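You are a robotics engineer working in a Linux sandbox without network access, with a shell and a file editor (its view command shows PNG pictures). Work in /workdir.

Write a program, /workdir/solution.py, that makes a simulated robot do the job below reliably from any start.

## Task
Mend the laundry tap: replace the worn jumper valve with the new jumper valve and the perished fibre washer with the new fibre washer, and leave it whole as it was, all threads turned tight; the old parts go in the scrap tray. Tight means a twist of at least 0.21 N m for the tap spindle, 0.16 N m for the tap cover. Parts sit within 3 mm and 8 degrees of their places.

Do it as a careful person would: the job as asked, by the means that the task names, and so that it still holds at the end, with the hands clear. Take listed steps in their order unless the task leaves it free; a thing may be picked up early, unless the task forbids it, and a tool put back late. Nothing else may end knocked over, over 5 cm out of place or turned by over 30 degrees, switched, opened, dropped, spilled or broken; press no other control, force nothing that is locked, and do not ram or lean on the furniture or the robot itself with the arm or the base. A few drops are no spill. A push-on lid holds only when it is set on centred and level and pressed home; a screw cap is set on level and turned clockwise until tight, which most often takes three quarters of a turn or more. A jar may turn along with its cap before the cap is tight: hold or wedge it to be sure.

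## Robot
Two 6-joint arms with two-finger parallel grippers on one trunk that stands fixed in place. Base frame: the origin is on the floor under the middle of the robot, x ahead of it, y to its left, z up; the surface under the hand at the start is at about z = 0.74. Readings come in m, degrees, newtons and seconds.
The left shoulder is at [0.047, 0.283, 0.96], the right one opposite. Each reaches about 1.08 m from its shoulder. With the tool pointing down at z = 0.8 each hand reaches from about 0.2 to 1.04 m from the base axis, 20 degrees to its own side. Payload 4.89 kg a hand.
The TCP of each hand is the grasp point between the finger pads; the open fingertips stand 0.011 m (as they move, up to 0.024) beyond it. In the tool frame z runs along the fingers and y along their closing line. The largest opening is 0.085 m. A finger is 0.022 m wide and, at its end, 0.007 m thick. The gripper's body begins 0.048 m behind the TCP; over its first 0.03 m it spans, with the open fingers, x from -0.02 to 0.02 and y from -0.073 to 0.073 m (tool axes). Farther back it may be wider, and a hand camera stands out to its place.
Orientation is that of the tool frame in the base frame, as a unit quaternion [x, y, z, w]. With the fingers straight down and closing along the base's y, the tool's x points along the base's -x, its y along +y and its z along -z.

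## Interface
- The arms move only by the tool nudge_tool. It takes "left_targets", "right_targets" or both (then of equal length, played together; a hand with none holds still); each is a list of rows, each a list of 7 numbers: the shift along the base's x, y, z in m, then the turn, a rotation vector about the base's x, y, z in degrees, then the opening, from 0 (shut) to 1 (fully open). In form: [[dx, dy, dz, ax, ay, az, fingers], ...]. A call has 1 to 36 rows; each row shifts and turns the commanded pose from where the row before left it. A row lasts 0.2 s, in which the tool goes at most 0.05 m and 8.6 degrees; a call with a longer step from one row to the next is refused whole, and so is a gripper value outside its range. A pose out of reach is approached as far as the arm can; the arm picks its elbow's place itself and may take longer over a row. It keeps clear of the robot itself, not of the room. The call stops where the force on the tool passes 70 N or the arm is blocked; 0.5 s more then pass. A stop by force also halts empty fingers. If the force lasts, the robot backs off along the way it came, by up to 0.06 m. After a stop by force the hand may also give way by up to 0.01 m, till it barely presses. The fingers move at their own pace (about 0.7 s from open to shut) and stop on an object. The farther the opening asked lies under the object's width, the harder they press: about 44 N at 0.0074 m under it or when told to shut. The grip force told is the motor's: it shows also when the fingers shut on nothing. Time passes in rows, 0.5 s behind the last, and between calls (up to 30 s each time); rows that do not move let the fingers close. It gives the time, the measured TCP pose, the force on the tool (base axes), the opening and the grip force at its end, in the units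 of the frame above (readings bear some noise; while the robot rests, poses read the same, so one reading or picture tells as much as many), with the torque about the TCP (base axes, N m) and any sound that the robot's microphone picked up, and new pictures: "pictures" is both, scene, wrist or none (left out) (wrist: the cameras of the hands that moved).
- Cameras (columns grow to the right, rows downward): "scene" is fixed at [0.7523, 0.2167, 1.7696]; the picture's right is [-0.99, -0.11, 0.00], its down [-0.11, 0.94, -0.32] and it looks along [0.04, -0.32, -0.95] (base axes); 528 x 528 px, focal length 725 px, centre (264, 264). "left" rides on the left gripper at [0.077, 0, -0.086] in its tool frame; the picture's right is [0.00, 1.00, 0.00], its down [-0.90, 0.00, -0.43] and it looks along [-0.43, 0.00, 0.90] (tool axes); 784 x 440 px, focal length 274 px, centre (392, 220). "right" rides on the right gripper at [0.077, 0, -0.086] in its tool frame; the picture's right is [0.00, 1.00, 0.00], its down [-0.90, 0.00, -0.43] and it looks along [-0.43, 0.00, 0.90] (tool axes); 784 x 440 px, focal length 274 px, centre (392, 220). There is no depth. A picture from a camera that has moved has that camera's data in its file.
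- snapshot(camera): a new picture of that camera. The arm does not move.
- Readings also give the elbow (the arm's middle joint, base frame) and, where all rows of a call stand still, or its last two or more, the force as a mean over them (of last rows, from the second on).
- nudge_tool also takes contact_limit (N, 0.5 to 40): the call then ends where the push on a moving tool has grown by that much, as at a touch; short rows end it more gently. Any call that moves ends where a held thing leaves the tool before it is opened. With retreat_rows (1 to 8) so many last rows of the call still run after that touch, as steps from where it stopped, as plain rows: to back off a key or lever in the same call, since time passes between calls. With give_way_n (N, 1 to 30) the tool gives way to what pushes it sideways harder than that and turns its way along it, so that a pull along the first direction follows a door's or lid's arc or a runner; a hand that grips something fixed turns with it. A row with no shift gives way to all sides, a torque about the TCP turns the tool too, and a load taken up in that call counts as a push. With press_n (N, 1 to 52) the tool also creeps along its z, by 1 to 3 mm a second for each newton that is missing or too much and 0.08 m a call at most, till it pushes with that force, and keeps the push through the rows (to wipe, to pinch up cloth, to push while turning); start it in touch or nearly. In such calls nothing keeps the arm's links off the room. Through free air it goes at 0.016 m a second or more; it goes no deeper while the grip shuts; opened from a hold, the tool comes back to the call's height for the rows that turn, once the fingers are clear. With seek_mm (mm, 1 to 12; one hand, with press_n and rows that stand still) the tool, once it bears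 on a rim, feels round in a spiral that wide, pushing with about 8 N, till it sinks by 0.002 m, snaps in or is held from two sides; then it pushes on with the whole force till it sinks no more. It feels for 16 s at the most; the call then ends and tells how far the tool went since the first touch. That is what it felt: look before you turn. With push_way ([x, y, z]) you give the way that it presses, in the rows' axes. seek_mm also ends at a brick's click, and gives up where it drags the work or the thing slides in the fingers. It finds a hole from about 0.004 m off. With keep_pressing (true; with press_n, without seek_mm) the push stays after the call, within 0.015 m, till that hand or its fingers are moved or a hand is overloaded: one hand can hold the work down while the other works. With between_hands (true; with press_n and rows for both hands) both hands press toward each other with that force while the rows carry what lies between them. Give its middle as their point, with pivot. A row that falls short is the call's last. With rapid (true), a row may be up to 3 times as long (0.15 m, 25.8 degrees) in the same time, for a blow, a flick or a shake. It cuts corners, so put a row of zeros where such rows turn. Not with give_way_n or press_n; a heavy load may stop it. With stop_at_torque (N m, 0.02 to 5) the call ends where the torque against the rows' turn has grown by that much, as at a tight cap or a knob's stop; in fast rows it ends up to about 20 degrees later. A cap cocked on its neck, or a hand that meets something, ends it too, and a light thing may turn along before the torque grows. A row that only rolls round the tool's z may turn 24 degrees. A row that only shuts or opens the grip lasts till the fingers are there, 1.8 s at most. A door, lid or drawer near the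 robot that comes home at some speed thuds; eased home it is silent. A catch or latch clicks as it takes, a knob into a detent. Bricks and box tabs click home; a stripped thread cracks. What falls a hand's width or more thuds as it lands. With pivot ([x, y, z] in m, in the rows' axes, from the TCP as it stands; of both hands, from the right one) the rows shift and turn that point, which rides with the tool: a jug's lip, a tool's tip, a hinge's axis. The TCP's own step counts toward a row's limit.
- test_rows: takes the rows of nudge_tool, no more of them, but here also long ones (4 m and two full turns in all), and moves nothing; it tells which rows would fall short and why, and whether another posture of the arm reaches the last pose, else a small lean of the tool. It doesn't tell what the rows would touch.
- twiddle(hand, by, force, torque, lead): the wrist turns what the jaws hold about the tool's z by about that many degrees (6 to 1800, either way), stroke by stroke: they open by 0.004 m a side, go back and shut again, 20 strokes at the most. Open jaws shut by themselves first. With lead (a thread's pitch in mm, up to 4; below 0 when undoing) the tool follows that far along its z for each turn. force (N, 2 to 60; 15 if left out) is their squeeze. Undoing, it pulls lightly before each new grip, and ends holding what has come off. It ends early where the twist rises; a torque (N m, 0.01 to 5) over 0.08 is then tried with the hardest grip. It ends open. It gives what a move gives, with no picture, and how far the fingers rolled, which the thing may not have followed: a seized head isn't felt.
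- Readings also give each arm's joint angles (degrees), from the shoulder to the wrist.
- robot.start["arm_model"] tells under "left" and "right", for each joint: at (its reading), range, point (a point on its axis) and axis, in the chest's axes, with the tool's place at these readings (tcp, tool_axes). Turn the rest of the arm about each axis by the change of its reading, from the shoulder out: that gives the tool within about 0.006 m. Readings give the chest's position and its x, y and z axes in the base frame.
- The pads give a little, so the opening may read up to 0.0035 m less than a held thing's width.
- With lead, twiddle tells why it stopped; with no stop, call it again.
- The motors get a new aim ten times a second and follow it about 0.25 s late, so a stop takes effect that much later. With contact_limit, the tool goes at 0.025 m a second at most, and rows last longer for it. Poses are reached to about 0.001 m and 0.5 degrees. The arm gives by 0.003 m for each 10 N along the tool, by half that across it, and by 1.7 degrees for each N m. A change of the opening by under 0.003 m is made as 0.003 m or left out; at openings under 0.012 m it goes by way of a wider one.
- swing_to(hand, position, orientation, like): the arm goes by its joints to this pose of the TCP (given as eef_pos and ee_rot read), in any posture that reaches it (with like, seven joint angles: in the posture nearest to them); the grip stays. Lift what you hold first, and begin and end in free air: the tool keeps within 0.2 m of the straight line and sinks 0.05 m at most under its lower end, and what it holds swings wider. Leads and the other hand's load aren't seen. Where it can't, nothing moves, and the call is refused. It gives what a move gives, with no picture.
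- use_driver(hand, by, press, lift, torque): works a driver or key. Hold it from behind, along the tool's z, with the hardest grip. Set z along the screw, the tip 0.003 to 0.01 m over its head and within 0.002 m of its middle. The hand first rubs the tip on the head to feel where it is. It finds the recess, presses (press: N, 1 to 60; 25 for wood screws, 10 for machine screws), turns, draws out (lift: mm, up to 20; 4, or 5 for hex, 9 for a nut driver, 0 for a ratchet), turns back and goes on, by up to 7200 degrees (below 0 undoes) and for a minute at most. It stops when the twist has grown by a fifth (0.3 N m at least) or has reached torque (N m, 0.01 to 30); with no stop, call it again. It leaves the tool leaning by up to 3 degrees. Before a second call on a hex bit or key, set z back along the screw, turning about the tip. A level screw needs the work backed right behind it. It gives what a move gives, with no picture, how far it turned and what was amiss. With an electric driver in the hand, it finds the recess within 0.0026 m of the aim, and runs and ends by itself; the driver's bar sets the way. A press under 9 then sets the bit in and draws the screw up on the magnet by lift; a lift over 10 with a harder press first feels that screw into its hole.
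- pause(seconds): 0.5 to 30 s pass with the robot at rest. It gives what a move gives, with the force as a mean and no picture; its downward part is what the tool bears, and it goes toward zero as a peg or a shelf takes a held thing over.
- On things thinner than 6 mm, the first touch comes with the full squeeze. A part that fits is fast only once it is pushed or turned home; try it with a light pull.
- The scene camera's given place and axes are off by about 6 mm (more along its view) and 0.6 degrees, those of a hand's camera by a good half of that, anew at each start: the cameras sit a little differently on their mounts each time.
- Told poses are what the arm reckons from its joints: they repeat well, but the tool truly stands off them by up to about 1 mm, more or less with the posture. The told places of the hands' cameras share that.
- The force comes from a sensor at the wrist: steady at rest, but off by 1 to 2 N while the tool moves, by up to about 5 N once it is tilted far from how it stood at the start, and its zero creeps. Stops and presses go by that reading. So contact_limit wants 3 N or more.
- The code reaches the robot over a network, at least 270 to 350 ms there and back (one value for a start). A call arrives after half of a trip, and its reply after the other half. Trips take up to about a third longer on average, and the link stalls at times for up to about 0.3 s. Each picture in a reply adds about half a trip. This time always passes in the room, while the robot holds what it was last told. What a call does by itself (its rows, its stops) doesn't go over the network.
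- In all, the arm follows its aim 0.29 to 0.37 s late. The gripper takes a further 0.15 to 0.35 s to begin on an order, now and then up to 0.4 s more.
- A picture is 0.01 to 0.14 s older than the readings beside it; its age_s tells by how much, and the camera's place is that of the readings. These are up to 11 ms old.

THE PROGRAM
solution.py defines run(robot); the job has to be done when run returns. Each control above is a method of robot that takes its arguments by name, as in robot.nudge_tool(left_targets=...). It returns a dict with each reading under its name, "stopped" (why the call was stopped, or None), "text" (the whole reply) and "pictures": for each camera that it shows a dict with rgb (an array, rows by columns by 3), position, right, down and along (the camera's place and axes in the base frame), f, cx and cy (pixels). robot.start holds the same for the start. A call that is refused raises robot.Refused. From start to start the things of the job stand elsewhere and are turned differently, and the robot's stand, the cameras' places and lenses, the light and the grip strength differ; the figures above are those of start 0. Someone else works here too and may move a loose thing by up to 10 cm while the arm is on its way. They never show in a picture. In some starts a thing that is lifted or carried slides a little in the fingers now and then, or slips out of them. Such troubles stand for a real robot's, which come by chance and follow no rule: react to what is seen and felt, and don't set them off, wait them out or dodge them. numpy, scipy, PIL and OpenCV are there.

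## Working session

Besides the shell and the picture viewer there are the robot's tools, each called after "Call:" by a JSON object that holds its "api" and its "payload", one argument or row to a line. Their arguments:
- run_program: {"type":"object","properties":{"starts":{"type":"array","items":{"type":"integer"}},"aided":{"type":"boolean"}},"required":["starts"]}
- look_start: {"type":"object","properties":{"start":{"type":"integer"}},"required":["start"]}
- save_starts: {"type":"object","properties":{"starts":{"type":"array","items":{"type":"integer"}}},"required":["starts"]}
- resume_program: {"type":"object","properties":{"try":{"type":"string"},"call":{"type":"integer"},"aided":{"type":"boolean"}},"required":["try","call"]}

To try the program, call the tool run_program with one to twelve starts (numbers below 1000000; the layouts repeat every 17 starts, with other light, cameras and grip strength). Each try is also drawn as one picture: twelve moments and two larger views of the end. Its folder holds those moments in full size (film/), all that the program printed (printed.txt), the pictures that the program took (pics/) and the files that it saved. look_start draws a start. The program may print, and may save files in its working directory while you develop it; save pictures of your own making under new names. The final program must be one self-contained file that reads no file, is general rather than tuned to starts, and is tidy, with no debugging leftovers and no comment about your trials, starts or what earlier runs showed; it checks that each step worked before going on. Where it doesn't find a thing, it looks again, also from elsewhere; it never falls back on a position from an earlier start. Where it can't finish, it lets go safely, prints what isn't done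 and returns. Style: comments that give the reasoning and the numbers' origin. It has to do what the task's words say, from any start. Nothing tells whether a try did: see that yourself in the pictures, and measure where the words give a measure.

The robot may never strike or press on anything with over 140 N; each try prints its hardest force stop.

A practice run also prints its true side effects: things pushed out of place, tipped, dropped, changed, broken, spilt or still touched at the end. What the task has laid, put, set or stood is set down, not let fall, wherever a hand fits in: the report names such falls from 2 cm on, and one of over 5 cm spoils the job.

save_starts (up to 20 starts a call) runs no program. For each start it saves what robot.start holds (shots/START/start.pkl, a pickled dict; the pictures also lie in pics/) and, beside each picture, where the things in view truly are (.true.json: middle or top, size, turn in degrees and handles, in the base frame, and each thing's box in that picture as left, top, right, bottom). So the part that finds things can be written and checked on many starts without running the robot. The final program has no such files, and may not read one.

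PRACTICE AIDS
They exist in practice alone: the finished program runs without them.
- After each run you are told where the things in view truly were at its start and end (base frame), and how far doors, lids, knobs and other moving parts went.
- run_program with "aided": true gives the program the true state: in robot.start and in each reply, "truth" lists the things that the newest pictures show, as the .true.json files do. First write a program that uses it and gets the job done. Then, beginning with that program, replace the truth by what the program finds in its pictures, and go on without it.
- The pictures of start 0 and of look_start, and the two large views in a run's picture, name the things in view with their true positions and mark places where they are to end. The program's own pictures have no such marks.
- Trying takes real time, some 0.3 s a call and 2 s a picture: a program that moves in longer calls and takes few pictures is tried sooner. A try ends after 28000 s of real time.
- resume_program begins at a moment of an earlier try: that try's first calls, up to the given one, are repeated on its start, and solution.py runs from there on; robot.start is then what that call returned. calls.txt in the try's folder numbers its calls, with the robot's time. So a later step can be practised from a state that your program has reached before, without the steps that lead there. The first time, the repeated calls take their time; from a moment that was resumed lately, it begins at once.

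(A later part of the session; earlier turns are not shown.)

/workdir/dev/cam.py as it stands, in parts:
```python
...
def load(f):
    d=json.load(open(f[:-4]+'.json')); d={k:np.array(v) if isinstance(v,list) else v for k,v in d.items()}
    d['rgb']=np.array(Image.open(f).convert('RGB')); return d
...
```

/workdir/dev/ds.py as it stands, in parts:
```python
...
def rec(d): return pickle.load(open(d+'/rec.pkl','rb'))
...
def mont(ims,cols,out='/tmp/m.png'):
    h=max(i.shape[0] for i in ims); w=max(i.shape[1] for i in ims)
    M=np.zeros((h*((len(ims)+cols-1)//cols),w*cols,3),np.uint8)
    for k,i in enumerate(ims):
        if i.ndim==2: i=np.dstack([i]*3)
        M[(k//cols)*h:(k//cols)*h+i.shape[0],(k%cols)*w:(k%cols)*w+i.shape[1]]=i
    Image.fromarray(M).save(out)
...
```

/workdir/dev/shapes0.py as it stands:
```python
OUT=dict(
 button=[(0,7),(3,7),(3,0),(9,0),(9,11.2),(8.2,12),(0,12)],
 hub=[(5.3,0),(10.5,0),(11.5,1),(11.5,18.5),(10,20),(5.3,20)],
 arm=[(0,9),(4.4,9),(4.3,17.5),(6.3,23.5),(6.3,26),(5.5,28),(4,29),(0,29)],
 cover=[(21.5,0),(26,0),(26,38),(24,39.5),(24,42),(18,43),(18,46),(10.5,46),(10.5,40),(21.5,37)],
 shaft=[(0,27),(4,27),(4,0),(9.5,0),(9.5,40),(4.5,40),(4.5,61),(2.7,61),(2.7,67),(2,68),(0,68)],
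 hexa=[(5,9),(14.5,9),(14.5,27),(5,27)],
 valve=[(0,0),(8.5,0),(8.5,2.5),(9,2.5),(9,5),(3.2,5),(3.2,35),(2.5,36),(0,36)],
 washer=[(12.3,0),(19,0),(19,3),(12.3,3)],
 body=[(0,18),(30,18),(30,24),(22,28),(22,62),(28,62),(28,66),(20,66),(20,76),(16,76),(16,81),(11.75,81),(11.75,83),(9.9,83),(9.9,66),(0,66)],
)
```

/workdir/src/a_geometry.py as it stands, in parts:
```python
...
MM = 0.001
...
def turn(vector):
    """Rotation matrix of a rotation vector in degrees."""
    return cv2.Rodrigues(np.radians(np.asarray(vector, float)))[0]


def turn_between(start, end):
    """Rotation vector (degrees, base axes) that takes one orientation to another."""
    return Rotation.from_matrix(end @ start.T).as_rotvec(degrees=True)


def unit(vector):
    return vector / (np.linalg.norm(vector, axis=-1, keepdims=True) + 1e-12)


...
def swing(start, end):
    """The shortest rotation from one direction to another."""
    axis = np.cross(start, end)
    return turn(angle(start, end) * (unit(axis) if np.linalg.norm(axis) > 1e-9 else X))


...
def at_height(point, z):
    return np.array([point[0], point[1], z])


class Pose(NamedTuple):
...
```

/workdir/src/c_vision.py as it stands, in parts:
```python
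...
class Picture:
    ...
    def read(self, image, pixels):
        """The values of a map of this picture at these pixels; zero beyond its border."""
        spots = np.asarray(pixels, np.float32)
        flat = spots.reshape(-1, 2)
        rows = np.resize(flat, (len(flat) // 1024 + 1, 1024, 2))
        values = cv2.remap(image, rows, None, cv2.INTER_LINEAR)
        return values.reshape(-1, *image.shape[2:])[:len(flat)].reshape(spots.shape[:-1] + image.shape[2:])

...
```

View /tmp/m.png

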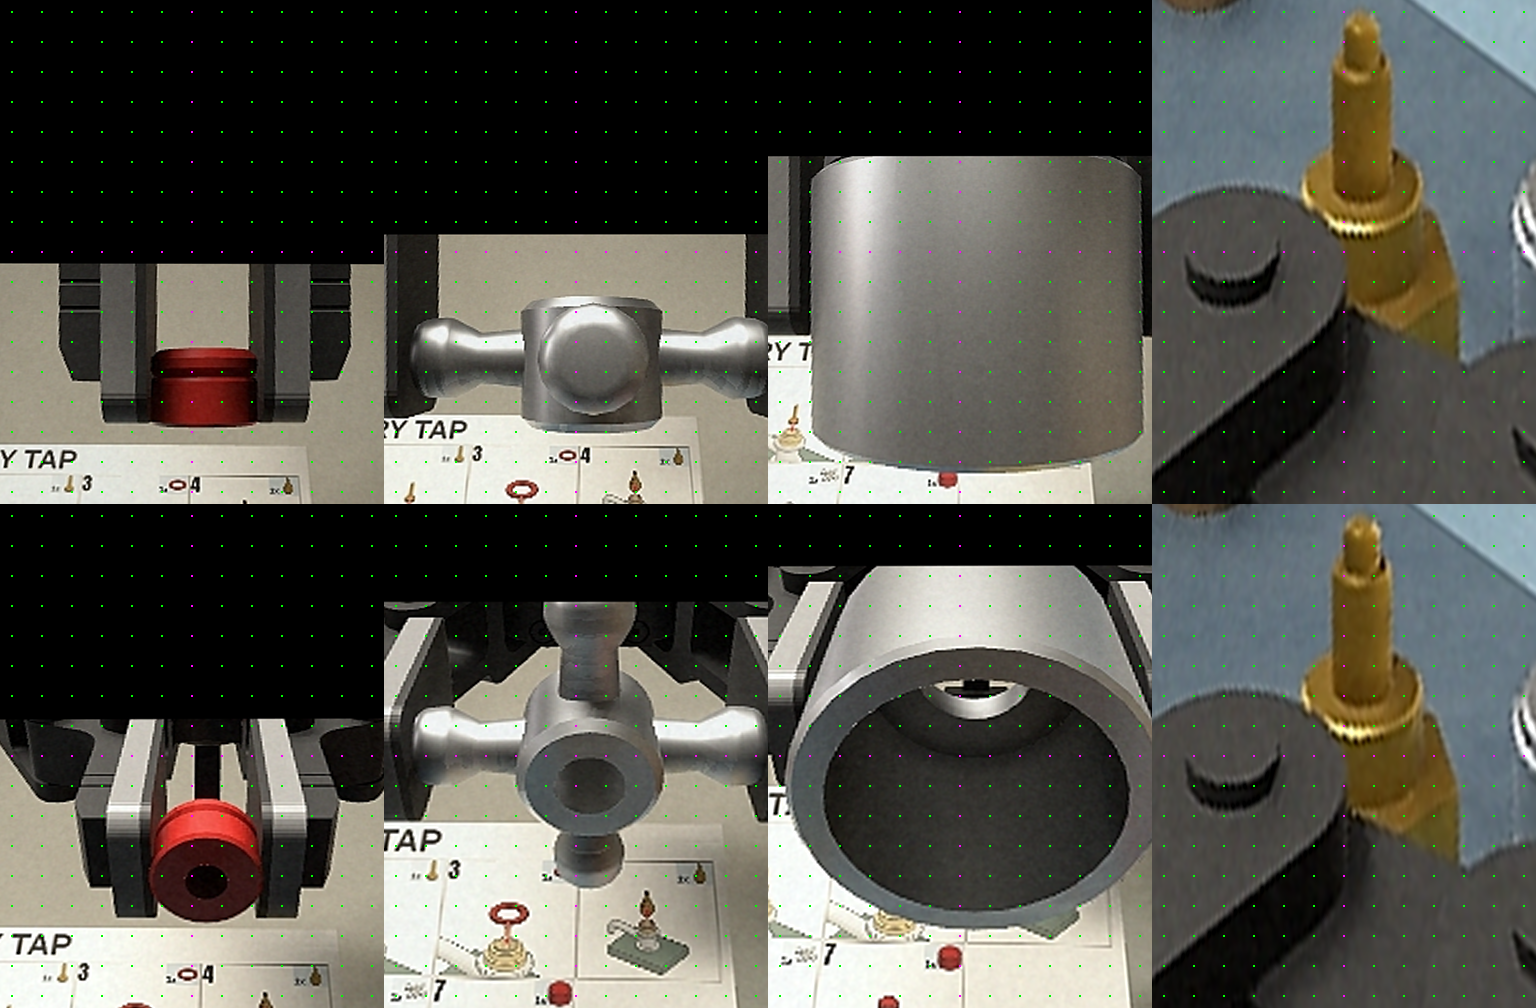

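```bash
cd /workdir && python - <<'E'
import pickle,numpy as np
s=pickle.load(open('shots/0/start.pkl','rb'))
print(s.keys())
m=s['arm_model']['right']
for k,v in m.items(): print(k,v)
print(s['right_eef_pos'],s['right_joint angles'],s['right_elbow'],s['chest position'],s['chest axes'])
import glob
for f in sorted(glob.glob('shots/*/start.pkl'))[:34]:
    s=pickle.load(open(f,'rb')); print(f.split('/')[1],s['chest position'],s['right_eef_pos'],s['left_eef_pos'],s['right_joint angles'][-1],np.round(s['pictures']['scene']['position'],2), round(s['pictures']['scene']['f']))
E
cat runs/024_start107/calls.txt | sed -n '1,12p' | cut -c1-200; grep -n "" runs/024_start107/calls.txt | wc -l; sed -n 1,200p runs/024_start107/log.txt | cut -c1-170 | head -90
```

```text
dict_keys(['stopped', 'text', 'time_s', 'left_eef_pos', 'left_ee_rot', 'left_force', 'left_wrist_torque', 'left_opening', 'left_grasp_force', 'left_joint angles', 'left_elbow', 'right_eef_pos', 'right_ee_rot', 'right_force', 'right_wrist_torque', 'right_opening', 'right_grasp_force', 'right_joint angles', 'right_elbow', 'chest position', 'chest axes', 'pictures', 'arm_model'])
at [-14.3, 0.98, 0.0, 90.39, 91.43, 89.98, -14.31]
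range [[-170.0, 170.0], [-95.0, 112.0], [0.0, 0.0], [2.0, 164.0], [-66.0, 273.0], [-170.0, 170.0], [-175.0, 175.0]]
point [[0.06, -0.42, 0.0], [0.0941, -0.2863, 0.0], [0.0941, -0.2863, 0.0], [0.0688, -0.415, 0.4249], [0.4485, -0.5118, 0.4156], [0.4799, -0.3887, 0.4156], [0.5769, -0.4134, 0.3157]]
axis [[0.0, 0.0, 1.0], [0.2469, 0.969, 0.0], [0.0, 0.0, 0.0], [0.2469, 0.969, 0.0], [-0.2469, -0.969, 0.0], [-0.969, 0.2469, -0.0011], [0.0011, 0.0001, -1.0]]
slides [False, False, False, False, False, False, False]
tcp [0.5771, -0.4134, 0.1736]
tool_axes [[-1.0, -0.0002, -0.0011], [-0.0002, 1.0, 0.0001], [0.0011, 0.0001, -1.0]]
[0.5772, -0.4134, 1.1336] [-14.3, 1.0, 0.0, 90.4, 91.4, 90.0, -14.3] [0.069, -0.4151, 1.3851] [0.0001, -0.0, 0.9602] [[1.0, 0.0, 0.0], [0.0, 1.0, 0.0], [0.0, 0.0, 1.0]]
0 [0.0001, -0.0, 0.9602] [0.5772, -0.4134, 1.1336] [0.6331, 0.2318, 1.0861] -14.3 [0.75 0.22 1.77] 725
1 [0.0, -0.0, 0.96] [0.4892, -0.2745, 1.1209] [0.5412, 0.1456, 1.0979] 1.6 [0.37 0.27 2.05] 725
10 [-0.0001, -0.0001, 0.9597] [0.5924, -0.5215, 1.1147] [0.5589, 0.0338, 1.0772] -25.2 [ 0.91 -0.03  1.7 ] 544
1009 [-0.0, 0.0001, 0.96] [0.5386, -0.4675, 1.1041] [0.5568, 0.0634, 1.0907] -21.8 [0.66 0.08 1.72] 725
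1015 [0.0001, 0.0002, 0.9601] [0.4954, -0.262, 1.1138] [0.4676, 0.0799, 1.1411] 3.1 [ 1.35 -0.08  1.41] 509
11 [0.0003, 0.0, 0.9602] [0.6044, -0.4609, 1.1476] [0.5514, 0.1061, 1.1338] -18.4 [0.75 0.14 1.77] 663
12 [-0.0001, -0.0, 0.9602] [0.4869, -0.37, 1.0773] [0.5519, 0.0976, 1.0855] -11.5 [0.65 0.19 1.7 ] 725
123456 [0.0, -0.0001, 0.9601] [0.4946, -0.3703, 1.0725] [0.4732, 0.0334, 1.1167] -11.3 [0.74 0.03 1.76] 625
13 [-0.0001, 0.0, 0.96] [0.4906, -0.2728, 1.1457] [0.5551, 0.0744, 1.0957] 1.8 [0.68 0.05 1.73] 634
14 [-0.0, -0.0, 0.9602] [0.6724, -0.39, 1.0682] [0.5512, 0.0975, 1.0713] -9.8 [0.61 0.02 1.72] 607
15 [-0.0, -0.0001, 0.9601] [0.5477, -0.3966, 1.1331] [0.5575, 0.0582, 1.0754] -13.1 [ 0.61 -0.    1.77] 669
16 [0.0001, 0.0002, 0.96] [0.5823, -0.4345, 1.0913] [0.5546, 0.0832, 1.0804] -16.4 [0.73 0.09 1.74] 644
17 [0.0001, -0.0002, 0.96] [0.5838, -0.4108, 1.1355] [0.6096, 0.2001, 1.0922] -13.8 [1.44 0.08 1.49] 560
18 [0.0, 0.0, 0.9599] [0.5976, -0.4353, 1.077] [0.532, 0.1767, 1.1073] -16.0 [0.82 0.14 1.73] 672
19 [0.0001, 0.0001, 0.96] [0.5986, -0.4259, 1.098] [0.5556, 0.0743, 1.0773] -15.0 [0.68 0.07 1.74] 670
2 [0.0, -0.0, 0.96] [0.5535, -0.3846, 1.1759] [0.4728, 0.0276, 1.1555] -11.6 [0.95 0.2  2.06] 721
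26 [-0.0, -0.0002, 0.9599] [0.5689, -0.5482, 1.0982] [0.552, 0.0912, 1.1285] -28.9 [ 0.51 -0.05  1.76] 636
3 [0.0001, 0.0, 0.9599] [0.5355, -0.4241, 1.0986] [0.535, 0.1671, 1.0883] -16.9 [0.72 0.13 1.72] 725
32 [-0.0001, 0.0, 0.9602] [0.6232, -0.5027, 1.1505] [0.4716, 0.0508, 1.1331] -22.0 [ 0.88 -0.02  1.74] 480
4 [-0.0, -0.0, 0.96] [0.5392, -0.3688, 1.0755] [0.4731, 0.038, 1.1074] -10.0 [ 0.78 -0.06  1.76] 545
43 [-0.0001, 0.0, 0.9603] [0.4773, -0.4101, 1.0921] [0.5466, 0.1233, 1.1003] -17.4 [0.55 0.12 1.71] 678
49 [0.0001, 0.0, 0.9599] [0.4849, -0.3652, 1.1037] [0.4737, 0.0258, 1.1399] -10.9 [ 0.7  -0.    1.77] 680
5 [0.0001, 0.0002, 0.9602] [0.6497, -0.3726, 1.094] [0.4643, 0.0949, 1.1543] -8.5 [1.36 0.1  1.45] 541
5000 [-0.0001, 0.0001, 0.96] [0.5364, -0.4644, 1.0815] [0.5569, 0.0647, 1.0768] -21.4 [0.65 0.07 1.74] 642
5001 [-0.0, -0.0, 0.9602] [0.5608, -0.3399, 1.133] [0.5354, 0.1665, 1.1221] -6.2 [0.59 0.08 1.73] 628
5002 [0.0, -0.0, 0.9601] [0.4715, -0.4266, 1.1191] [0.4679, 0.0758, 1.1582] -19.9 [0.78 0.01 1.79] 545
6 [0.0, -0.0002, 0.9599] [0.5086, -0.4322, 1.0887] [0.472, 0.0464, 1.1441] -18.9 [0.49 0.07 1.73] 674
60 [-0.0002, -0.0001, 0.9599] [0.5555, -0.4298, 1.1325] [0.4727, 0.0369, 1.1671] -16.8 [0.77 0.02 1.77] 649
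66 [0.0, -0.0, 0.9599] [0.5745, -0.5208, 1.0744] [0.5513, 0.1028, 1.1286] -25.9 [ 1.3  -0.02  1.49] 514
7 [0.0001, -0.0001, 0.96] [0.4855, -0.3989, 1.0702] [0.4722, 0.0455, 1.174] -15.5 [ 0.48 -0.04  1.78] 645
8 [-0.0, -0.0001, 0.96] [0.5308, -0.3088, 1.1202] [0.5523, 0.0947, 1.1321] -2.8 [0.76 0.15 1.69] 598
9 [-0.0002, 0.0001, 0.96] [0.554, -0.3842, 1.0709] [0.5528, 0.0897, 1.0932] -11.5 [0.64 0.07 1.71] 706
1 0.2 s snapshot
2 2.8 s nudge_tool
3 3.2 s snapshot
4 6.3 s nudge_tool
5 6.7 s snapshot
6 8.8 s nudge_tool
7 9.1 s snapshot
8 10.8 s nudge_tool
9 11.1 s snapshot
10 14.0 s nudge_tool
11 14.3 s snapshot
12 16.4 s nudge_tool
345
  27.1 touch button [0.8196, -0.1179, 0.921] yaw -0.1 F [0.0, 0.4, 1.4] Tz 0.01 w 0.0 29.9 stopped in row 5 (right hand): the force on the tool changed by as much as was 
  37.5 grip tap button [0.8196, -0.1179, 0.9111] yaw -0.1 F [0.6, 3.0, -0.1] Tz 0.0 w 0.018 39.8  
       gripped tap button [-0.4 -0.1  0.6] tilt 0 
   pull [(0.0, -5.3), (0.0, -7.2), (0.0, -9.0), (0.0, -10.9), (0.0, -12.5), (7.6, 0.2)]
   spot tap button [-0.12  0.05] 0.032
       lifted tap button [ 0.  -0.7  0.4] tilt 0 
       arrived tap button [ 0.  -0.3  0.3] tilt 0 
  52.0 set tap button [0.7001, -0.0677, 0.7747] yaw -0.1 F [-0.1, 0.0, 1.5] Tz 0.01 w 0.018 39.1 stopped in row 4 (right hand): the force on the tool changed by as much a
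       {'name': 'tap button', 'centre': [0.7, -0.068, 0.755], 'size': [0.018, 0.018, 0.012], 'yaw': -180.0, 'tilt': 0, 'foot_top_z': [0.749, 0.761]}
  63.0 grip cross handle [0.8202, -0.1179, 0.8863] yaw 0.3 F [0.1, 0.2, 0.5] Tz 0.0 w 0.058 39.8  
       gripped cross handle [ 0.2 -0.1  0.3] tilt 0 
   spot cross handle [-0.04 -0.11] 0.031
       lifted cross handle [ 0.  -0.1  0.8] tilt 0 
       arrived cross handle [ 0.4 -0.4  0.3] tilt 0 
  70.5 set cross handle [0.7803, -0.2279, 0.7705] yaw 0.3 F [0.4, 0.3, 0.6] Tz 0.01 w 0.058 40.0 stopped in row 4 (right hand): the force on the tool changed by as much a
       {'name': 'cross handle', 'centre': [0.78, -0.228, 0.759], 'size': [0.058, 0.058, 0.02], 'yaw': -180.0, 'tilt': 0, 'foot_top_z': [0.749, 0.769]}
  86.3 grip tap cover [0.8197, -0.1182, 0.8503] yaw -150.1 F [-0.1, 0.4, 0.1] Tz 0.01 w 0.0519 40.0  
       gripped tap cover [ 0.4 -0.   0.3] tilt 0 
  90.9 undo 0 [0.8197, -0.118, 0.8515] yaw 149.9 F [-1.3, 2.7, -5.8] Tz -0.03 w 0.0519 39.1  
 105.9 undo 1 [0.8198, -0.118, 0.852] yaw 150.1 F [-0.5, 2.8, -4.9] Tz -0.02 w 0.0519 39.2  
 120.2 undo 2 [0.82, -0.118, 0.8535] yaw 149.6 F [-0.6, 0.4, -5.9] Tz -0.05 w 0.0519 39.6  
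 131.3 undo 3 [0.82, -0.1183, 0.855] yaw 149.7 F [-0.6, -0.2, -3.8] Tz -0.02 w 0.0519 39.1  
 144.9 undo 4 [0.8202, -0.1182, 0.8578] yaw 149.7 F [-0.1, 0.3, -1.0] Tz 0.01 w 0.0519 39.0  
 146.1 pull [0.8203, -0.1178, 0.8609] yaw 149.6 F [0.1, 0.3, -0.8] Tz 0.02 w 0.0519 39.9  
   spot tap cover [-0.23 -0.03] 0.03
       lifted tap cover [-0.3  0.1 -0.3] tilt 0 
       arrived tap cover [-0.9 -0.1 -0.9] tilt 0 
 154.7 set tap cover [0.5897, -0.1481, 0.7837] yaw -0.1 F [-0.1, 0.1, 0.8] Tz 0.0 w 0.0519 39.6 stopped in row 4 (right hand): the force on the tool changed by as much as
       {'name': 'tap cover', 'centre': [0.59, -0.148, 0.772], 'size': [0.052, 0.052, 0.046], 'yaw': 90.0, 'tilt': 0, 'foot_top_z': [0.749, 0.795]}
 169.0 grip tap spindle [0.82, -0.1179, 0.8588] yaw -150.0 F [-1.5, 1.2, 1.4] Tz 0.05 w 0.0284 40.0  
       gripped tap spindle [-0.   0.1 -0.7] tilt 0 
 173.4 undo 0 [0.82, -0.118, 0.8601] yaw 149.7 F [-0.5, 1.9, -5.6] Tz 0.02 w 0.0284 39.8  
 183.4 undo 1 [0.8199, -0.1179, 0.862] yaw 149.9 F [-0.5, 0.5, -5.8] Tz -0.02 w 0.0284 40.1  
 194.5 undo 2 [0.8198, -0.1179, 0.8634] yaw 149.7 F [-0.2, 0.7, -6.0] Tz -0.02 w 0.0284 40.1  
 205.1 undo 3 [0.8201, -0.118, 0.8643] yaw 149.7 F [-0.5, 0.7, -6.3] Tz -0.04 w 0.0284 39.9  
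 215.3 undo 4 [0.8207, -0.1181, 0.8671] yaw 149.5 F [0.1, 0.7, -0.7] Tz 0.01 w 0.0284 40.1  
 216.5 pull [0.8198, -0.1183, 0.8699] yaw 149.4 F [0.4, 0.4, -1.3] Tz -0.02 w 0.0284 39.7  
   spot tap spindle [-0.19  0.04] 0.031
       lifted tap spindle [-0.4 -0.2  2.1] tilt 0 SLID
       arrived tap spindle [-0.2  0.1  1.8] tilt 0 SLID
 224.8 set tap spindle [0.6301, -0.078, 0.7863] yaw 0.0 F [-0.1, 0.4, 0.5] Tz 0.02 w 0.0284 39.4 stopped in row 4 (right hand): the force on the tool changed by as much a
       {'name': 'tap spindle', 'centre': [0.631, -0.078, 0.783], 'size': [0.029, 0.033, 0.068], 'yaw': 89.0, 'tilt': 0, 'foot_top_z': [0.749, 0.817]}
 235.3 grip worn jumper valve [0.8199, -0.118, 0.8594] yaw -0.5 F [0.1, 0.6, 0.5] Tz 0.03 w 0.0064 38.4  
       gripped worn jumper valve [-0.1  0.  -0.1] tilt 0 
       lifted worn jumper valve [-0.2 -0.1  0.3] tilt 0 
       arrived worn jumper valve [ 0.2 -0.6  0.1] tilt 0 
 243.3 set worn jumper valve [0.616, -0.2606, 0.7971] yaw -0.5 F [0.6, 0.2, 1.0] Tz 0.02 w 0.0064 38.8 stopped in row 4 (right hand): the force on the tool changed by as 
       {'name': 'worn jumper valve', 'centre': [0.616, -0.261, 0.771], 'size': [0.018, 0.018, 0.036], 'yaw': -162.0, 'tilt': 0, 'foot_top_z': [0.753, 0.789]}
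 257.3 grip perished fibre washer [0.8196, -0.1178, 0.8473] yaw -0.1 F [0.2, 0.3, 0.1] Tz 0.01 w 0.0377 39.4  
       gripped perished fibre washer [-0.4 -0.2 -0.2] tilt 0 
       lifted perished fibre washer [-0.5 -0.1 -0.3] tilt 0 
       arrived perished fibre washer [-0.1  0.  -0.5] tilt 0 
 265.6 set perished fibre washer [0.6609, -0.2381, 0.7757] yaw 27.0 F [0.2, 0.6, 0.9] Tz 0.04 w 0.0377 39.9 stopped in row 4 (right hand): the force on the tool changed b
       {'name': 'perished fibre washer', 'centre': [0.661, -0.238, 0.754], 'size': [0.038, 0.038, 0.003], 'yaw': -153.0, 'tilt': 0, 'foot_top_z': [0.753, 0.756]}
 279.7 got jumper valve [0.6658, -0.1314, 0.7931] yaw 0.2 F [-0.1, 0.4, 0.3] Tz 0.01 w 0.0064 37.8  
       gripped jumper valve [-0.2  0.4 -0.4] tilt 0 
       lifted jumper valve [-0.1  0.3 -0.3] tilt 0 
       arrived jumper valve [-0.1 -0.8 -0.6] tilt 0 
 288.2 in -0.0008 [0.8202, -0.1185, 0.8587] yaw 0.2 F [0.2, 0.4, 1.0] Tz 0.01 w 0.0064 38.9 stopped in row 7 (right hand): the force on the tool changed by as much as was
       {'name': 'jumper valve', 'centre': [0.82, -0.119, 0.833], 'size': [0.018, 0.018, 0.036], 'yaw': -4.0, 'tilt': 0, 'foot_top_z': [0.815, 0.851]}
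 303.4 got fibre washer [0.554, -0.0679, 0.777] yaw -0.2 F [-0.1, 0.3, 0.3] Tz 0.01 w 0.0377 40.2  
       gripped fibre washer [-1.  -0.1 -0.5] tilt 0 
       lifted fibre washer [-1.1 -0.3 -0.7] tilt 0 
       arrived fibre washer [-1.  -0.9 -0.2] tilt 0 
 316.1 in 0.0020 [0.8204, -0.1174, 0.8497] yaw -0.2 F [-0.4, 0.6, 1.2] Tz 0.03 w 0.0377 39.9 stopped in row 8 (right hand): the force on the tool changed by as much as wa
 325.0 centre [0.8205, -0.1184, 0.8484] yaw 90.2 F [0.0, 0.3, -0.3] Tz 0.01 w 0.038 0.0  
 333.7 centre [0.8193, -0.1175, 0.8482] yaw 0.2 F [0.3, 0.5, 0.1] Tz 0.01 w 0.038 0.1  
       {'name': 'fibre washer', 'centre': [0.821, -0.118, 0.833], 'size': [0.038, 0.038, 0.003], 'yaw': 180.0, 'tilt': 4, 'foot_top_z': [0.829, 0.836]}
 347.8 got tap spindle [0.6308, -0.0781, 0.7845] yaw -0.8 F [0.4, 0.2, -0.4] Tz 0.0 w 0.0284 40.0  
       gripped tap spindle [-0.2  0.1 -0. ] tilt 0 
       lifted tap spindle [ 0.6 -0.5  0.3] tilt 0 
       arrived tap spindle [ 0.5  0.3 -0.5] tilt 0 
 361.3 in -0.0003 [0.8196, -0.1177, 0.8652] yaw 149.9 F [-0.3, 0.3, 0.3] Tz 0.01 w 0.0284 39.3 stopped in row 8 (right hand): the force on the tool changed by as much as 
 368.4 regrip [0.8201, -0.1182, 0.8658] yaw 150.5 F [1.3, 2.6, 0.1] Tz 0.01 w 0.0284 39.7  
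 372.3 screw 0 [0.8201, -0.1179, 0.8645] yaw -150.1 F [-1.0, 0.3, 7.6] Tz 0.03 w 0.0284 39.9  
 379.8 regrip [0.8203, -0.1182, 0.8637] yaw 149.9 F [-0.1, 0.8, -0.6] Tz 0.01 w 0.0284 39.6  
 383.8 screw 1 [0.8201, -0.1179, 0.8628] yaw -149.9 F [0.6, 0.1, 2.8] Tz 0.03 w 0.0284 40.8  
 389.9 regrip [0.8199, -0.1181, 0.8625] yaw 150.5 F [-0.2, -0.1, 0.5] Tz 0.03 w 0.0287 39.7  
 393.4 screw 2 [0.82, -0.118, 0.8609] yaw -150.2 F [-0.3, -0.1, 2.6] Tz 0.04 w 0.0284 39.5  
 403.0 regrip [0.8198, -0.1181, 0.8619] yaw 150.2 F [0.4, 1.4, 0.1] Tz 0.02 w 0.0287 39.6  
 406.6 screw 3 [0.82, -0.1181, 0.8606] yaw -150.0 F [0.3, 0.2, 2.6] Tz 0.03 w 0.0284 39.8  
 413.7 regrip [0.8198, -0.1181, 0.8607] yaw 150.2 F [-0.1, -0.2, 0.4] Tz -0.01 w 0.0287 39.6  
 418.9 screw 4 [0.8201, -0.1183, 0.8595] yaw -94.5 F [-1.1, 0.5, 2.2] Tz -0.49 w 0.0287 39.7 stopped in row 22 (right hand): the torque grew by the amount asked; the comm
   tighten [(-93.9, 0.33), (-95.1, 0.48)]
 421.2 tight [0.8201, -0.1183, 0.8595] yaw -95.1 F [0.7, 0.2, -0.2] Tz 0.48 w 0.0284 39.8  
       {'name': 'tap spindle', 'centre': [0.82, -0.118, 0.858], 'size': [0.029, 0.033, 0.068], 'yaw': -125.0, 'tilt': 0, 'foot_top_z': [0.824, 0.892]} {'name': 'tap body'
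 437.4 got tap cover [0.5897, -0.148, 0.7846] yaw 1.7 F [-0.2, -0.1, 2.9] Tz 0.03 w 0.0519 39.5  
       gripped tap cover [-0.3  0.   0.6] tilt 0 
       lifted tap cover [-0.2  0.3  0.5] tilt 0 
       arrived tap cover [-0.5  0.5 -0.1] tilt 0 
```

```bash
cd /workdir && python - <<'E'
exec(open('dev/vt.py').read())
ims=[]
for s in (0,1,5,9,15,17):
    d=pickle.load(open(f'shots/{s}/start.pkl','rb')); ims.append(d['pictures']['scene']['rgb'])
mont(ims,3)
R=rec('runs/025_start128')
ims=[r['pic']['rgb'] for r in R if r['tag']=='survey0'][:6]
mont(ims,2,'/tmp/m2.png')
E
```

```text
(no output)
```

View /tmp/m.png

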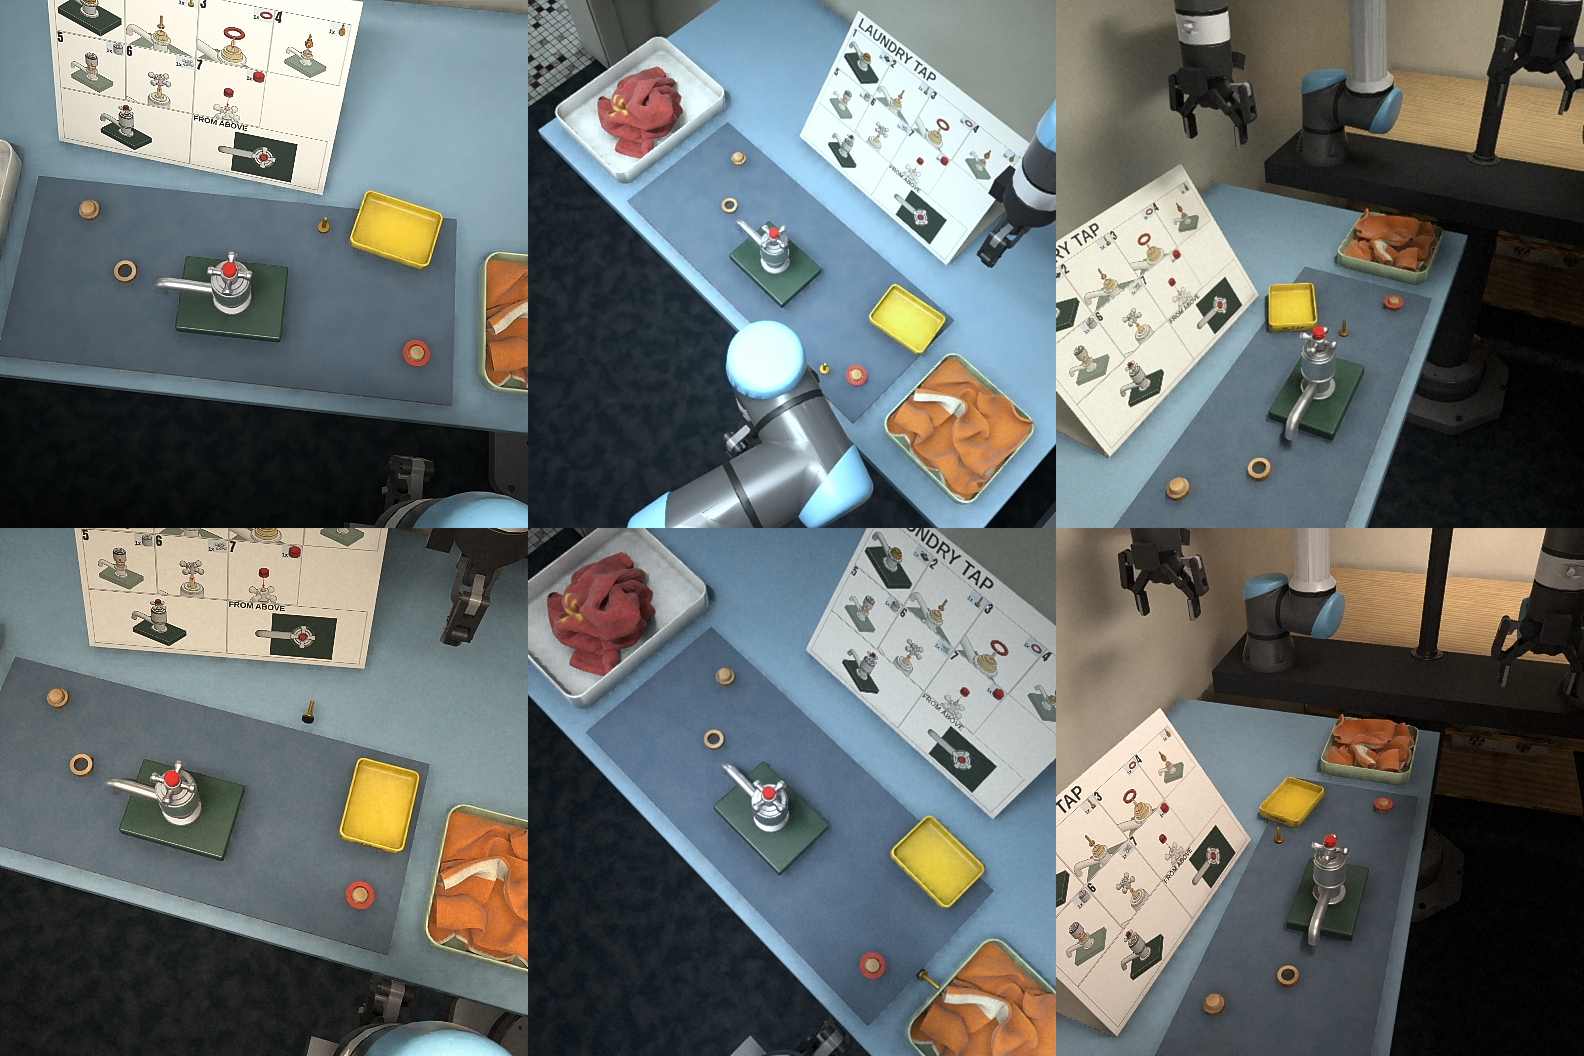

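View /tmp/m2.png

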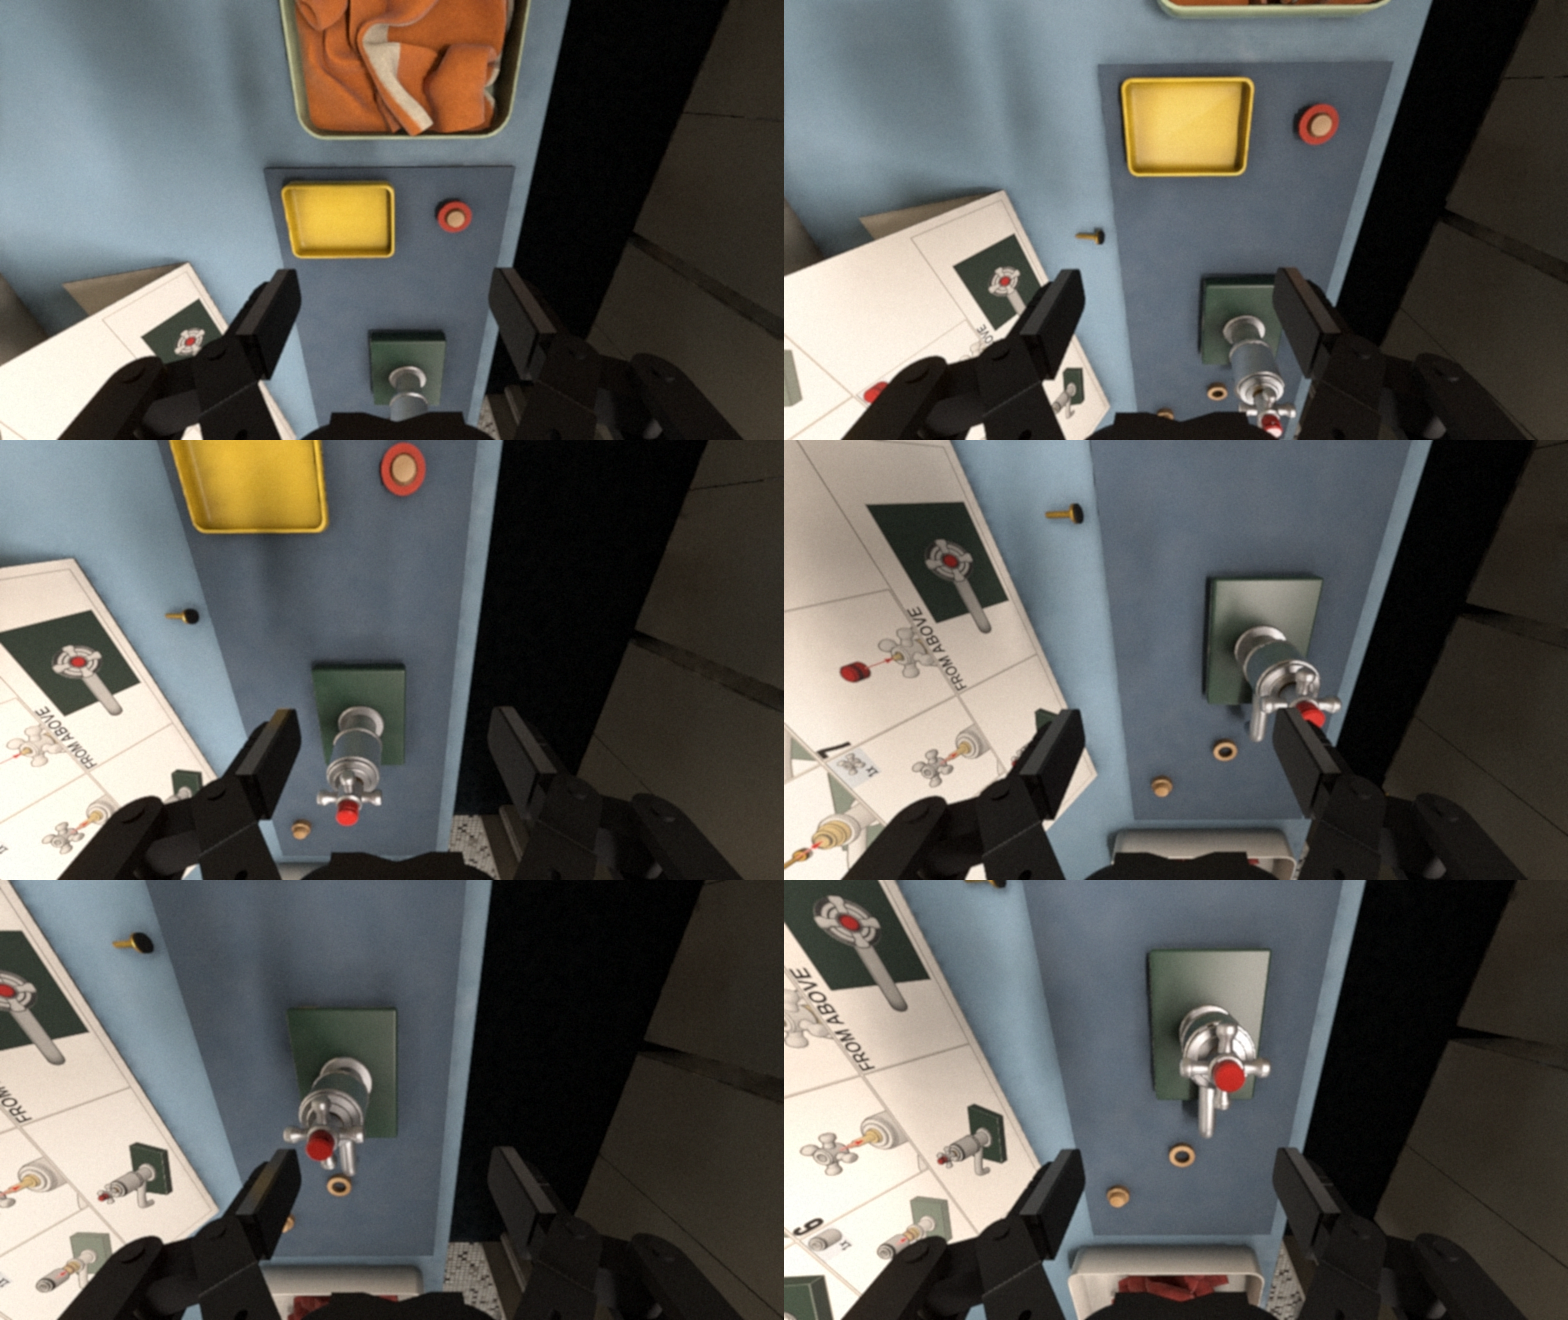

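```bash
cd /workdir && cat > src/d_robot.py <<'E'


# ---------------------------------------------------------------- the hand and its arm

DOWN = np.diag([-1.0, 1.0, -1.0])       # tool axes with the fingers straight down
WIDEST = 85 * MM
YAW_LIMIT = 150                         # the last joint ends at 175 and stands 10 to 25 off the yaw


class Setback(Exception):
    """A step didn't work out; after a new look it can be tried again."""


class Stuck(Exception):
    """The job can't be finished."""


def attitude(yaw, lean=np.zeros(3)):
    """Tool axes: fingers down, turned by `yaw` about the vertical, then leant by a level rotation vector."""
    return turn(lean) @ turn(yaw * UP) @ DOWN


def yaw_and_lean(R):
    leant = swing(-UP, R[:, 2])
    ahead = -R[:, 0] @ leant
    return float(np.degrees(np.arctan2(ahead[1], ahead[0]))), turn_between(np.eye(3), leant)


class Arm:
    """The arm's joints, to tell ahead whether a pose is in reach and where the links will be."""

    def __init__(self, start, side):
        model = start["arm_model"][side]
        chest = Pose(np.array(start["chest axes"]).T, np.array(start["chest position"]))
        real = np.linalg.norm(model["axis"], axis=1) > 0.5
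        self.at, self.range, points, axes = (np.array(model[k])[real] for k in ("at", "range", "point", "axis"))
        self.points, self.axes = chest(points), unit(axes @ chest.R.T)
        self.tool = chest @ Pose(np.array(model["tool_axes"]).T, np.array(model["tcp"]))

    def links(self, goal):
        """Points along forearm and wrist with the tool at `goal`; None if the joints don't get there."""
        by = np.zeros(6)
        by[5] = yaw_and_lean(self.tool.R)[0] - yaw_and_lean(goal.R)[0]
        for _ in range(25):     # Newton steps from the start posture, which keeps the elbow up
            moved, points, axes = Pose(), [], []
            for point, axis, change in zip(self.points, self.axes, by):
                points.append(moved(point))
                axes.append(moved.R @ axis)
                R = turn(axis * change)
                moved = moved @ Pose(R, point - R @ point)
            tool, points, axes = moved @ self.tool, np.array(points), np.array(axes)
            error = np.append(goal.p - tool.p, np.radians(turn_between(tool.R, goal.R)))
            if np.linalg.norm(error) < 1e-3:
                break
            slopes = np.hstack([np.cross(axes, tool.p - points), axes]).T
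            step = np.degrees(np.linalg.lstsq(slopes, error, rcond=None)[0])
            by += step * min(1, 25 / abs(step).max())
        else:
            return None
        joints = self.at + by
        # Near its ends a joint has no room to trim, and with the fifth near 0 or 180 the wrist would whirl.
        if (abs(joints - self.range.mean(1)) > np.ptp(self.range, axis=1) / 2 - 5).any() or not 25 < abs(joints[4]) < 155:
            return None
        chain = [*points[2:5], points[4] + axes[4] * ((points[5] - points[4]) @ axes[4]), points[5]]
        return np.concatenate([np.linspace(a, b, 6) for a, b in zip(chain, chain[1:])])


class Hand:
    """One hand: its newest readings, and its moves as rows of nudge_tool."""

    def __init__(self, robot, side):
        self.robot, self.side, self.reply = robot, side, robot.start
        self.width = WIDEST     # the opening that the rows ask for

    def __getitem__(self, reading):
        return self.reply[f"{self.side}_{reading}"]

    @property
    def pose(self):
        return Pose(Rotation.from_quat(self["ee_rot"]).as_matrix(), np.array(self["eef_pos"]))

    @property
    def yaw(self):
        return yaw_and_lean(self.pose.R)[0]

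    def row(self, shift=(0, 0, 0), rotation=(0, 0, 0)):
        return [*map(float, shift), *map(float, rotation), float(np.clip(self.width / WIDEST, 0, 1))]

    def send(self, rows, **options):
        """Plays the rows. True if a limit among the options ended them; any other stop is a setback."""
        for first in range(0, len(rows), 36):
            self.reply = self.robot.nudge_tool(**{self.side + "_targets": rows[first:first + 36]}, **options)
            why = self.reply["stopped"]
            if why and "asked" not in why:
                raise Setback(why)
            if why:
                return True
        return False

    def rows(self, start, end, step):
        """Rows along a straight line. A row may turn 8.6 degrees, or 24 if it only rolls, so rolls go first."""
        (yaw, lean), (end_yaw, end_lean) = yaw_and_lean(start.R), yaw_and_lean(end.R)
        leaning = np.linalg.norm(end_lean - lean)
        count = int(np.ceil(max(np.linalg.norm(end.p - start.p) / step, leaning / 6, 1)))
        spare = 8.2 * count - leaning
        rolled = end_yaw - np.clip(end_yaw - yaw, -spare, spare)
        way = [Pose(attitude(y, lean), start.p) for y in np.linspace(yaw, rolled, int(np.ceil(abs(rolled - yaw) / 23.5)) + 1)]
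        way += [Pose(attitude(rolled + s * (end_yaw - rolled), lean + s * (end_lean - lean)), start.p + s * (end.p - start.p))
                for s in np.arange(1, count + 1) / count]
        return [self.row(b.p - a.p, turn_between(a.R, b.R)) for a, b in zip(way, way[1:])]

    def move(self, *poses, step=45 * MM, **options):
        """Goes through these poses; a last row of zeros lets the arm catch up with its aim."""
        way = [self.pose, *poses]
        return self.send([r for a, b in zip(way, way[1:]) for r in self.rows(a, b, step)] + [self.row()], **options)

    def trim(self, goal):
        """Takes out the last millimetre by which a move may miss."""
        for _ in range(3):
            miss = goal.p - self.pose.p
            if np.hypot(*miss[:2]) < 0.4 * MM and abs(miss[2]) < 0.8 * MM:
                break
            self.send([self.row(miss, turn_between(self.pose.R, goal.R))])

    def feel(self, shift, limit=4):
        """Goes slowly by that shift; True if it touched something on the way. 4 N is over the sensor's noise."""
        count = int(np.ceil(np.linalg.norm(shift) / (4 * MM)))
        return self.send([self.row(shift / count)] * count, contact_limit=limit)

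    def jaws(self, width):
        self.width = width
        self.send([self.row()])
E
grep -ho "stopped in row[^[]*" runs/02[345]*/log.txt | sed 's/row [0-9]*/row N/' | sort | uniq -c | sort -rn | head; grep -h "left the tool" runs/*/log.txt runs/*/printed.txt | head -3 | cut -c1-400; grep -rh "stopped" runs/0[01]*/printed.txt | grep -o "stopped in row.*" | sed 's/row [0-9]*/row N/' | cut -c1-260| sort | uniq -c | sort -rn | head
```

```text
    151 stopped in row N (right hand): the force on the tool changed by as much as was asked; the  
     20 stopped in row N (right hand): the torque grew by the amount asked; the commanded pose is 
     13 stopped in row N (right hand): it sank and bears again, or is held from two sides; the com 
     10 stopped in row N (right hand): the force on the tool changed by as much as was asked; the 
      4 stopped in row N (right hand): the held thing left the tool; the commanded pose is now the 
 217.5 LOST [0.8205, -0.1181, 0.9396] yaw 149.5 F [-1.0, -0.4, -0.7] Tz -0.01 w 0.0 20.1 stopped in row 3 (right hand): the held thing left the tool; the commanded pose is now the 
 132.0 LOST [0.8196, -0.1177, 0.9393] yaw 149.4 F [-0.4, 0.2, 0.2] Tz -0.01 w 0.0408 0.1 stopped in row 3 (right hand): the held thing left the tool; the commanded pose is now the 
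 153.1 grip tap spindle [0.8239, -0.116, 0.8915] yaw -150.4 F [0.3, -0.7, 1.4] Tz 0.01 w 0.01 44.6 stopped in row 1 (right hand): the held thing left the tool; the commanded pose is now the ['stops so far: 2, the hardest at 96 N']
      7 stopped in row N (right hand): the force on the tool changed by as muc
      6 stopped in row N (right hand): the force on the tool changed by as mu
      2 stopped in row N (right hand): the torque grew by the amount asked; t
      2 stopped in row N (right hand): the force on the tool changed by as much as was asked; the commanded pose now lies on the row's line, as far along as the tool got
```

```bash
cd /workdir && python - <<'E'
import re
s=open('src/d_robot.py').read()
s=s.replace('''            if why and "asked" not in why:
''','''            if why and (not options or "left the tool" in why):
''')
open('src/d_robot.py','w').write(s)
E
awk '$2>264 && $2<273' runs/024_start107/calls.txt
cat src/a_geometry.py src/c_vision.py src/d_robot.py > solution.py
cat >> solution.py <<'E'

def run(robot):
    import pickle
    h=Hand(robot,'right'); h.width=0.085; rec=[]
    arm=Arm(pickle.load(open('/workdir/shots/5/start.pkl','rb')),'right')
    def look(tag):
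        r=robot.snapshot(camera='right'); rec.append(dict(tag=tag,pic=r['pictures']['right'],truth=r['truth'],p=h.pose.p,R=h['ee_rot'],w=h['opening'],t=h.reply['time_s']))
    h.move(Pose(h.pose.R,at_height(h.pose.p,0.97)))
    for tag,c,z in (('body',(0.82,-0.118),0.84),('spindle',(0.631,-0.078),0.815),('cover',(0.59,-0.148),0.815)):
        for lean,yaw,back in ((-60,90,0.075),(-72,90,0.06)):
            R=attitude(yaw,lean*X); goal=Pose(R,np.array([c[0],c[1]+back+(0.07 if tag=='cover' else 0),z]))
            L=arm.links(goal); print(tag,lean,None if L is None else np.round(L[::6],3).tolist())
            if L is None: continue
            h.move(Pose(R,at_height(goal.p,0.97)),goal); print(np.round((h.pose.p-goal.p)/MM,1),np.round(turn_between(h.pose.R,goal.R),2),h['joint angles'],h['force'],h['elbow'])
            h.trim(goal); print(np.round((h.pose.p-goal.p)/MM,1),np.round(turn_between(h.pose.R,goal.R),2))
            look(tag); h.move(Pose(R,at_height(goal.p,0.97)))
    h.move(Pose(attitude(-100,-40*X),h.pose.p)); print(h['joint angles'],h.yaw)
    h.move(Pose(attitude(0),h.pose.p)); print(h['joint angles'],h.yaw)
    pickle.dump(rec,open('rec.pkl','wb'))
E
```

```text
148 265.6 s nudge_tool
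149 267.1 s nudge_tool
150 268.6 s nudge_tool
151 268.9 s snapshot
152 272.4 s nudge_tool
153 272.7 s snapshot
```

Call:
{"api": "resume_program", "payload": {
  "try": "024_start107",
  "call": 150,
  "aided": true
}}

```text
start 107: the program ran to its end; ended at 307 s after 21 calls; force stops 0; side effects: none; picture: runs/026_start107/film.png
truly, at the start (base frame, m): jumper valve middle [0.666, -0.131, 0.767], turned -4.0 degrees; fibre washer middle [0.555, -0.068, 0.76], turned -180.0 degrees; cross handle middle [0.82, -0.118, 0.875], turned -180.0 degrees; tap cover middle [0.82, -0.118, 0.838], turned 180.0 degrees; tap button middle [0.82, -0.118, 0.891], turned -180.0 degrees; tap scrap top [0.645, -0.246, 0.753], turned 117.0 degrees; scrap tray middle [0.645, -0.246, 0.76], turned 117.0 degrees; tap leaflet middle [0.825, -0.443, 0.873], turned 176.0 degrees; apricot towel middle [0.364, -0.12, 0.759], its own corners [[0.454, -0.034, 0.747], [0.271, -0.038, 0.747], [0.283, -0.215, 0.792], [0.456, -0.222, 0.747]], 30% lying open; towel basket middle [0.365, -0.128, 0.757], turned -180.0 degrees
truly, at the end (base frame, m): jumper valve middle [0.666, -0.131, 0.767], turned -4.0 degrees; fibre washer middle [0.555, -0.068, 0.76], turned -180.0 degrees; cross handle middle [0.78, -0.228, 0.759], turned -180.0 degrees; tap spindle middle [0.631, -0.078, 0.783], turned 89.0 degrees; tap cover middle [0.59, -0.148, 0.772], turned 90.0 degrees; tap button middle [0.7, -0.068, 0.755], turned -180.0 degrees; worn jumper valve middle [0.616, -0.261, 0.771], turned -162.0 degrees; perished fibre washer middle [0.661, -0.238, 0.754], turned -153.0 degrees; tap scrap top [0.645, -0.246, 0.753], turned 117.0 degrees; scrap tray middle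 [0.645, -0.246, 0.76], turned 117.0 degrees; tap body middle [0.839, -0.118, 0.79], turned -180.0 degrees; apricot towel middle [0.364, -0.12, 0.759], its own corners [[0.454, -0.034, 0.747], [0.271, -0.038, 0.747], [0.283, -0.215, 0.792], [0.456, -0.222, 0.747]], 30% lying open; towel basket middle [0.365, -0.128, 0.757], turned -180.0 degrees; tap board middle [0.82, -0.143, 0.753], turned -180.0 degrees
body -60 None
body -72 None
spindle -60 [[0.363, -0.169, 1.122], [0.657, 0.065, 1.009], [0.578, 0.164, 1.009], [0.631, 0.206, 0.936]]
[ 0.   0.1 -0.8] [-0.2  -0.15 -0.1 ] [38.5, 67.7, 0.0, 39.0, 59.6, 132.5, -32.4] [0.5, 0.2, 0.1] [0.363, -0.1699, 1.1209]
[ 0.   0.1 -0.8] [-0.2  -0.15 -0.1 ]
spindle -72 [[0.377, -0.156, 1.064], [0.674, 0.084, 0.978], [0.595, 0.183, 0.979], [0.631, 0.212, 0.89]]
[0.1 0.1 0.3] [ 0.46 -0.08  0.16] [38.9, 76.7, 0.0, 25.0, 38.4, 137.8, -20.5] [-0.2, 0.1, 0.2] [0.3781, -0.1549, 1.058]
[0.1 0.1 0.3] [ 0.46 -0.08  0.16]
cover -60 [[0.344, -0.17, 1.154], [0.621, 0.067, 1.011], [0.539, 0.163, 1.011], [0.59, 0.207, 0.936]]
[ 0.4 -0.  -0.1] [-0.02  0.19  0.17] [40.3, 62.9, 0.0, 48.4, 63.0, 131.2, -30.2] [0.3, 0.0, 0.2] [0.344, -0.1699, 1.153]
[ 0.2 -0.2 -0.4] [-0.02  0.19  0.17]
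cover -72 [[0.358, -0.155, 1.107], [0.639, 0.087, 0.979], [0.556, 0.183, 0.979], [0.59, 0.212, 0.89]]
[-0.4  0.1 -0.3] [-0.24 -0.16 -0.08] [40.7, 69.5, 0.0, 39.7, 46.0, 136.2, -20.1] [0.3, -0.2, 0.1] [0.3569, -0.155, 1.109]
[-0.4 -0.   0. ] [ 0.35 -0.03 -0.18]
[36.4, 41.7, 0.0, 59.7, 75.1, 121.3, 143.8] -99.84236998876845
[25.6, 25.5, 0.0, 84.0, 109.4, 90.2, 25.4] 0.22918281247557198
```

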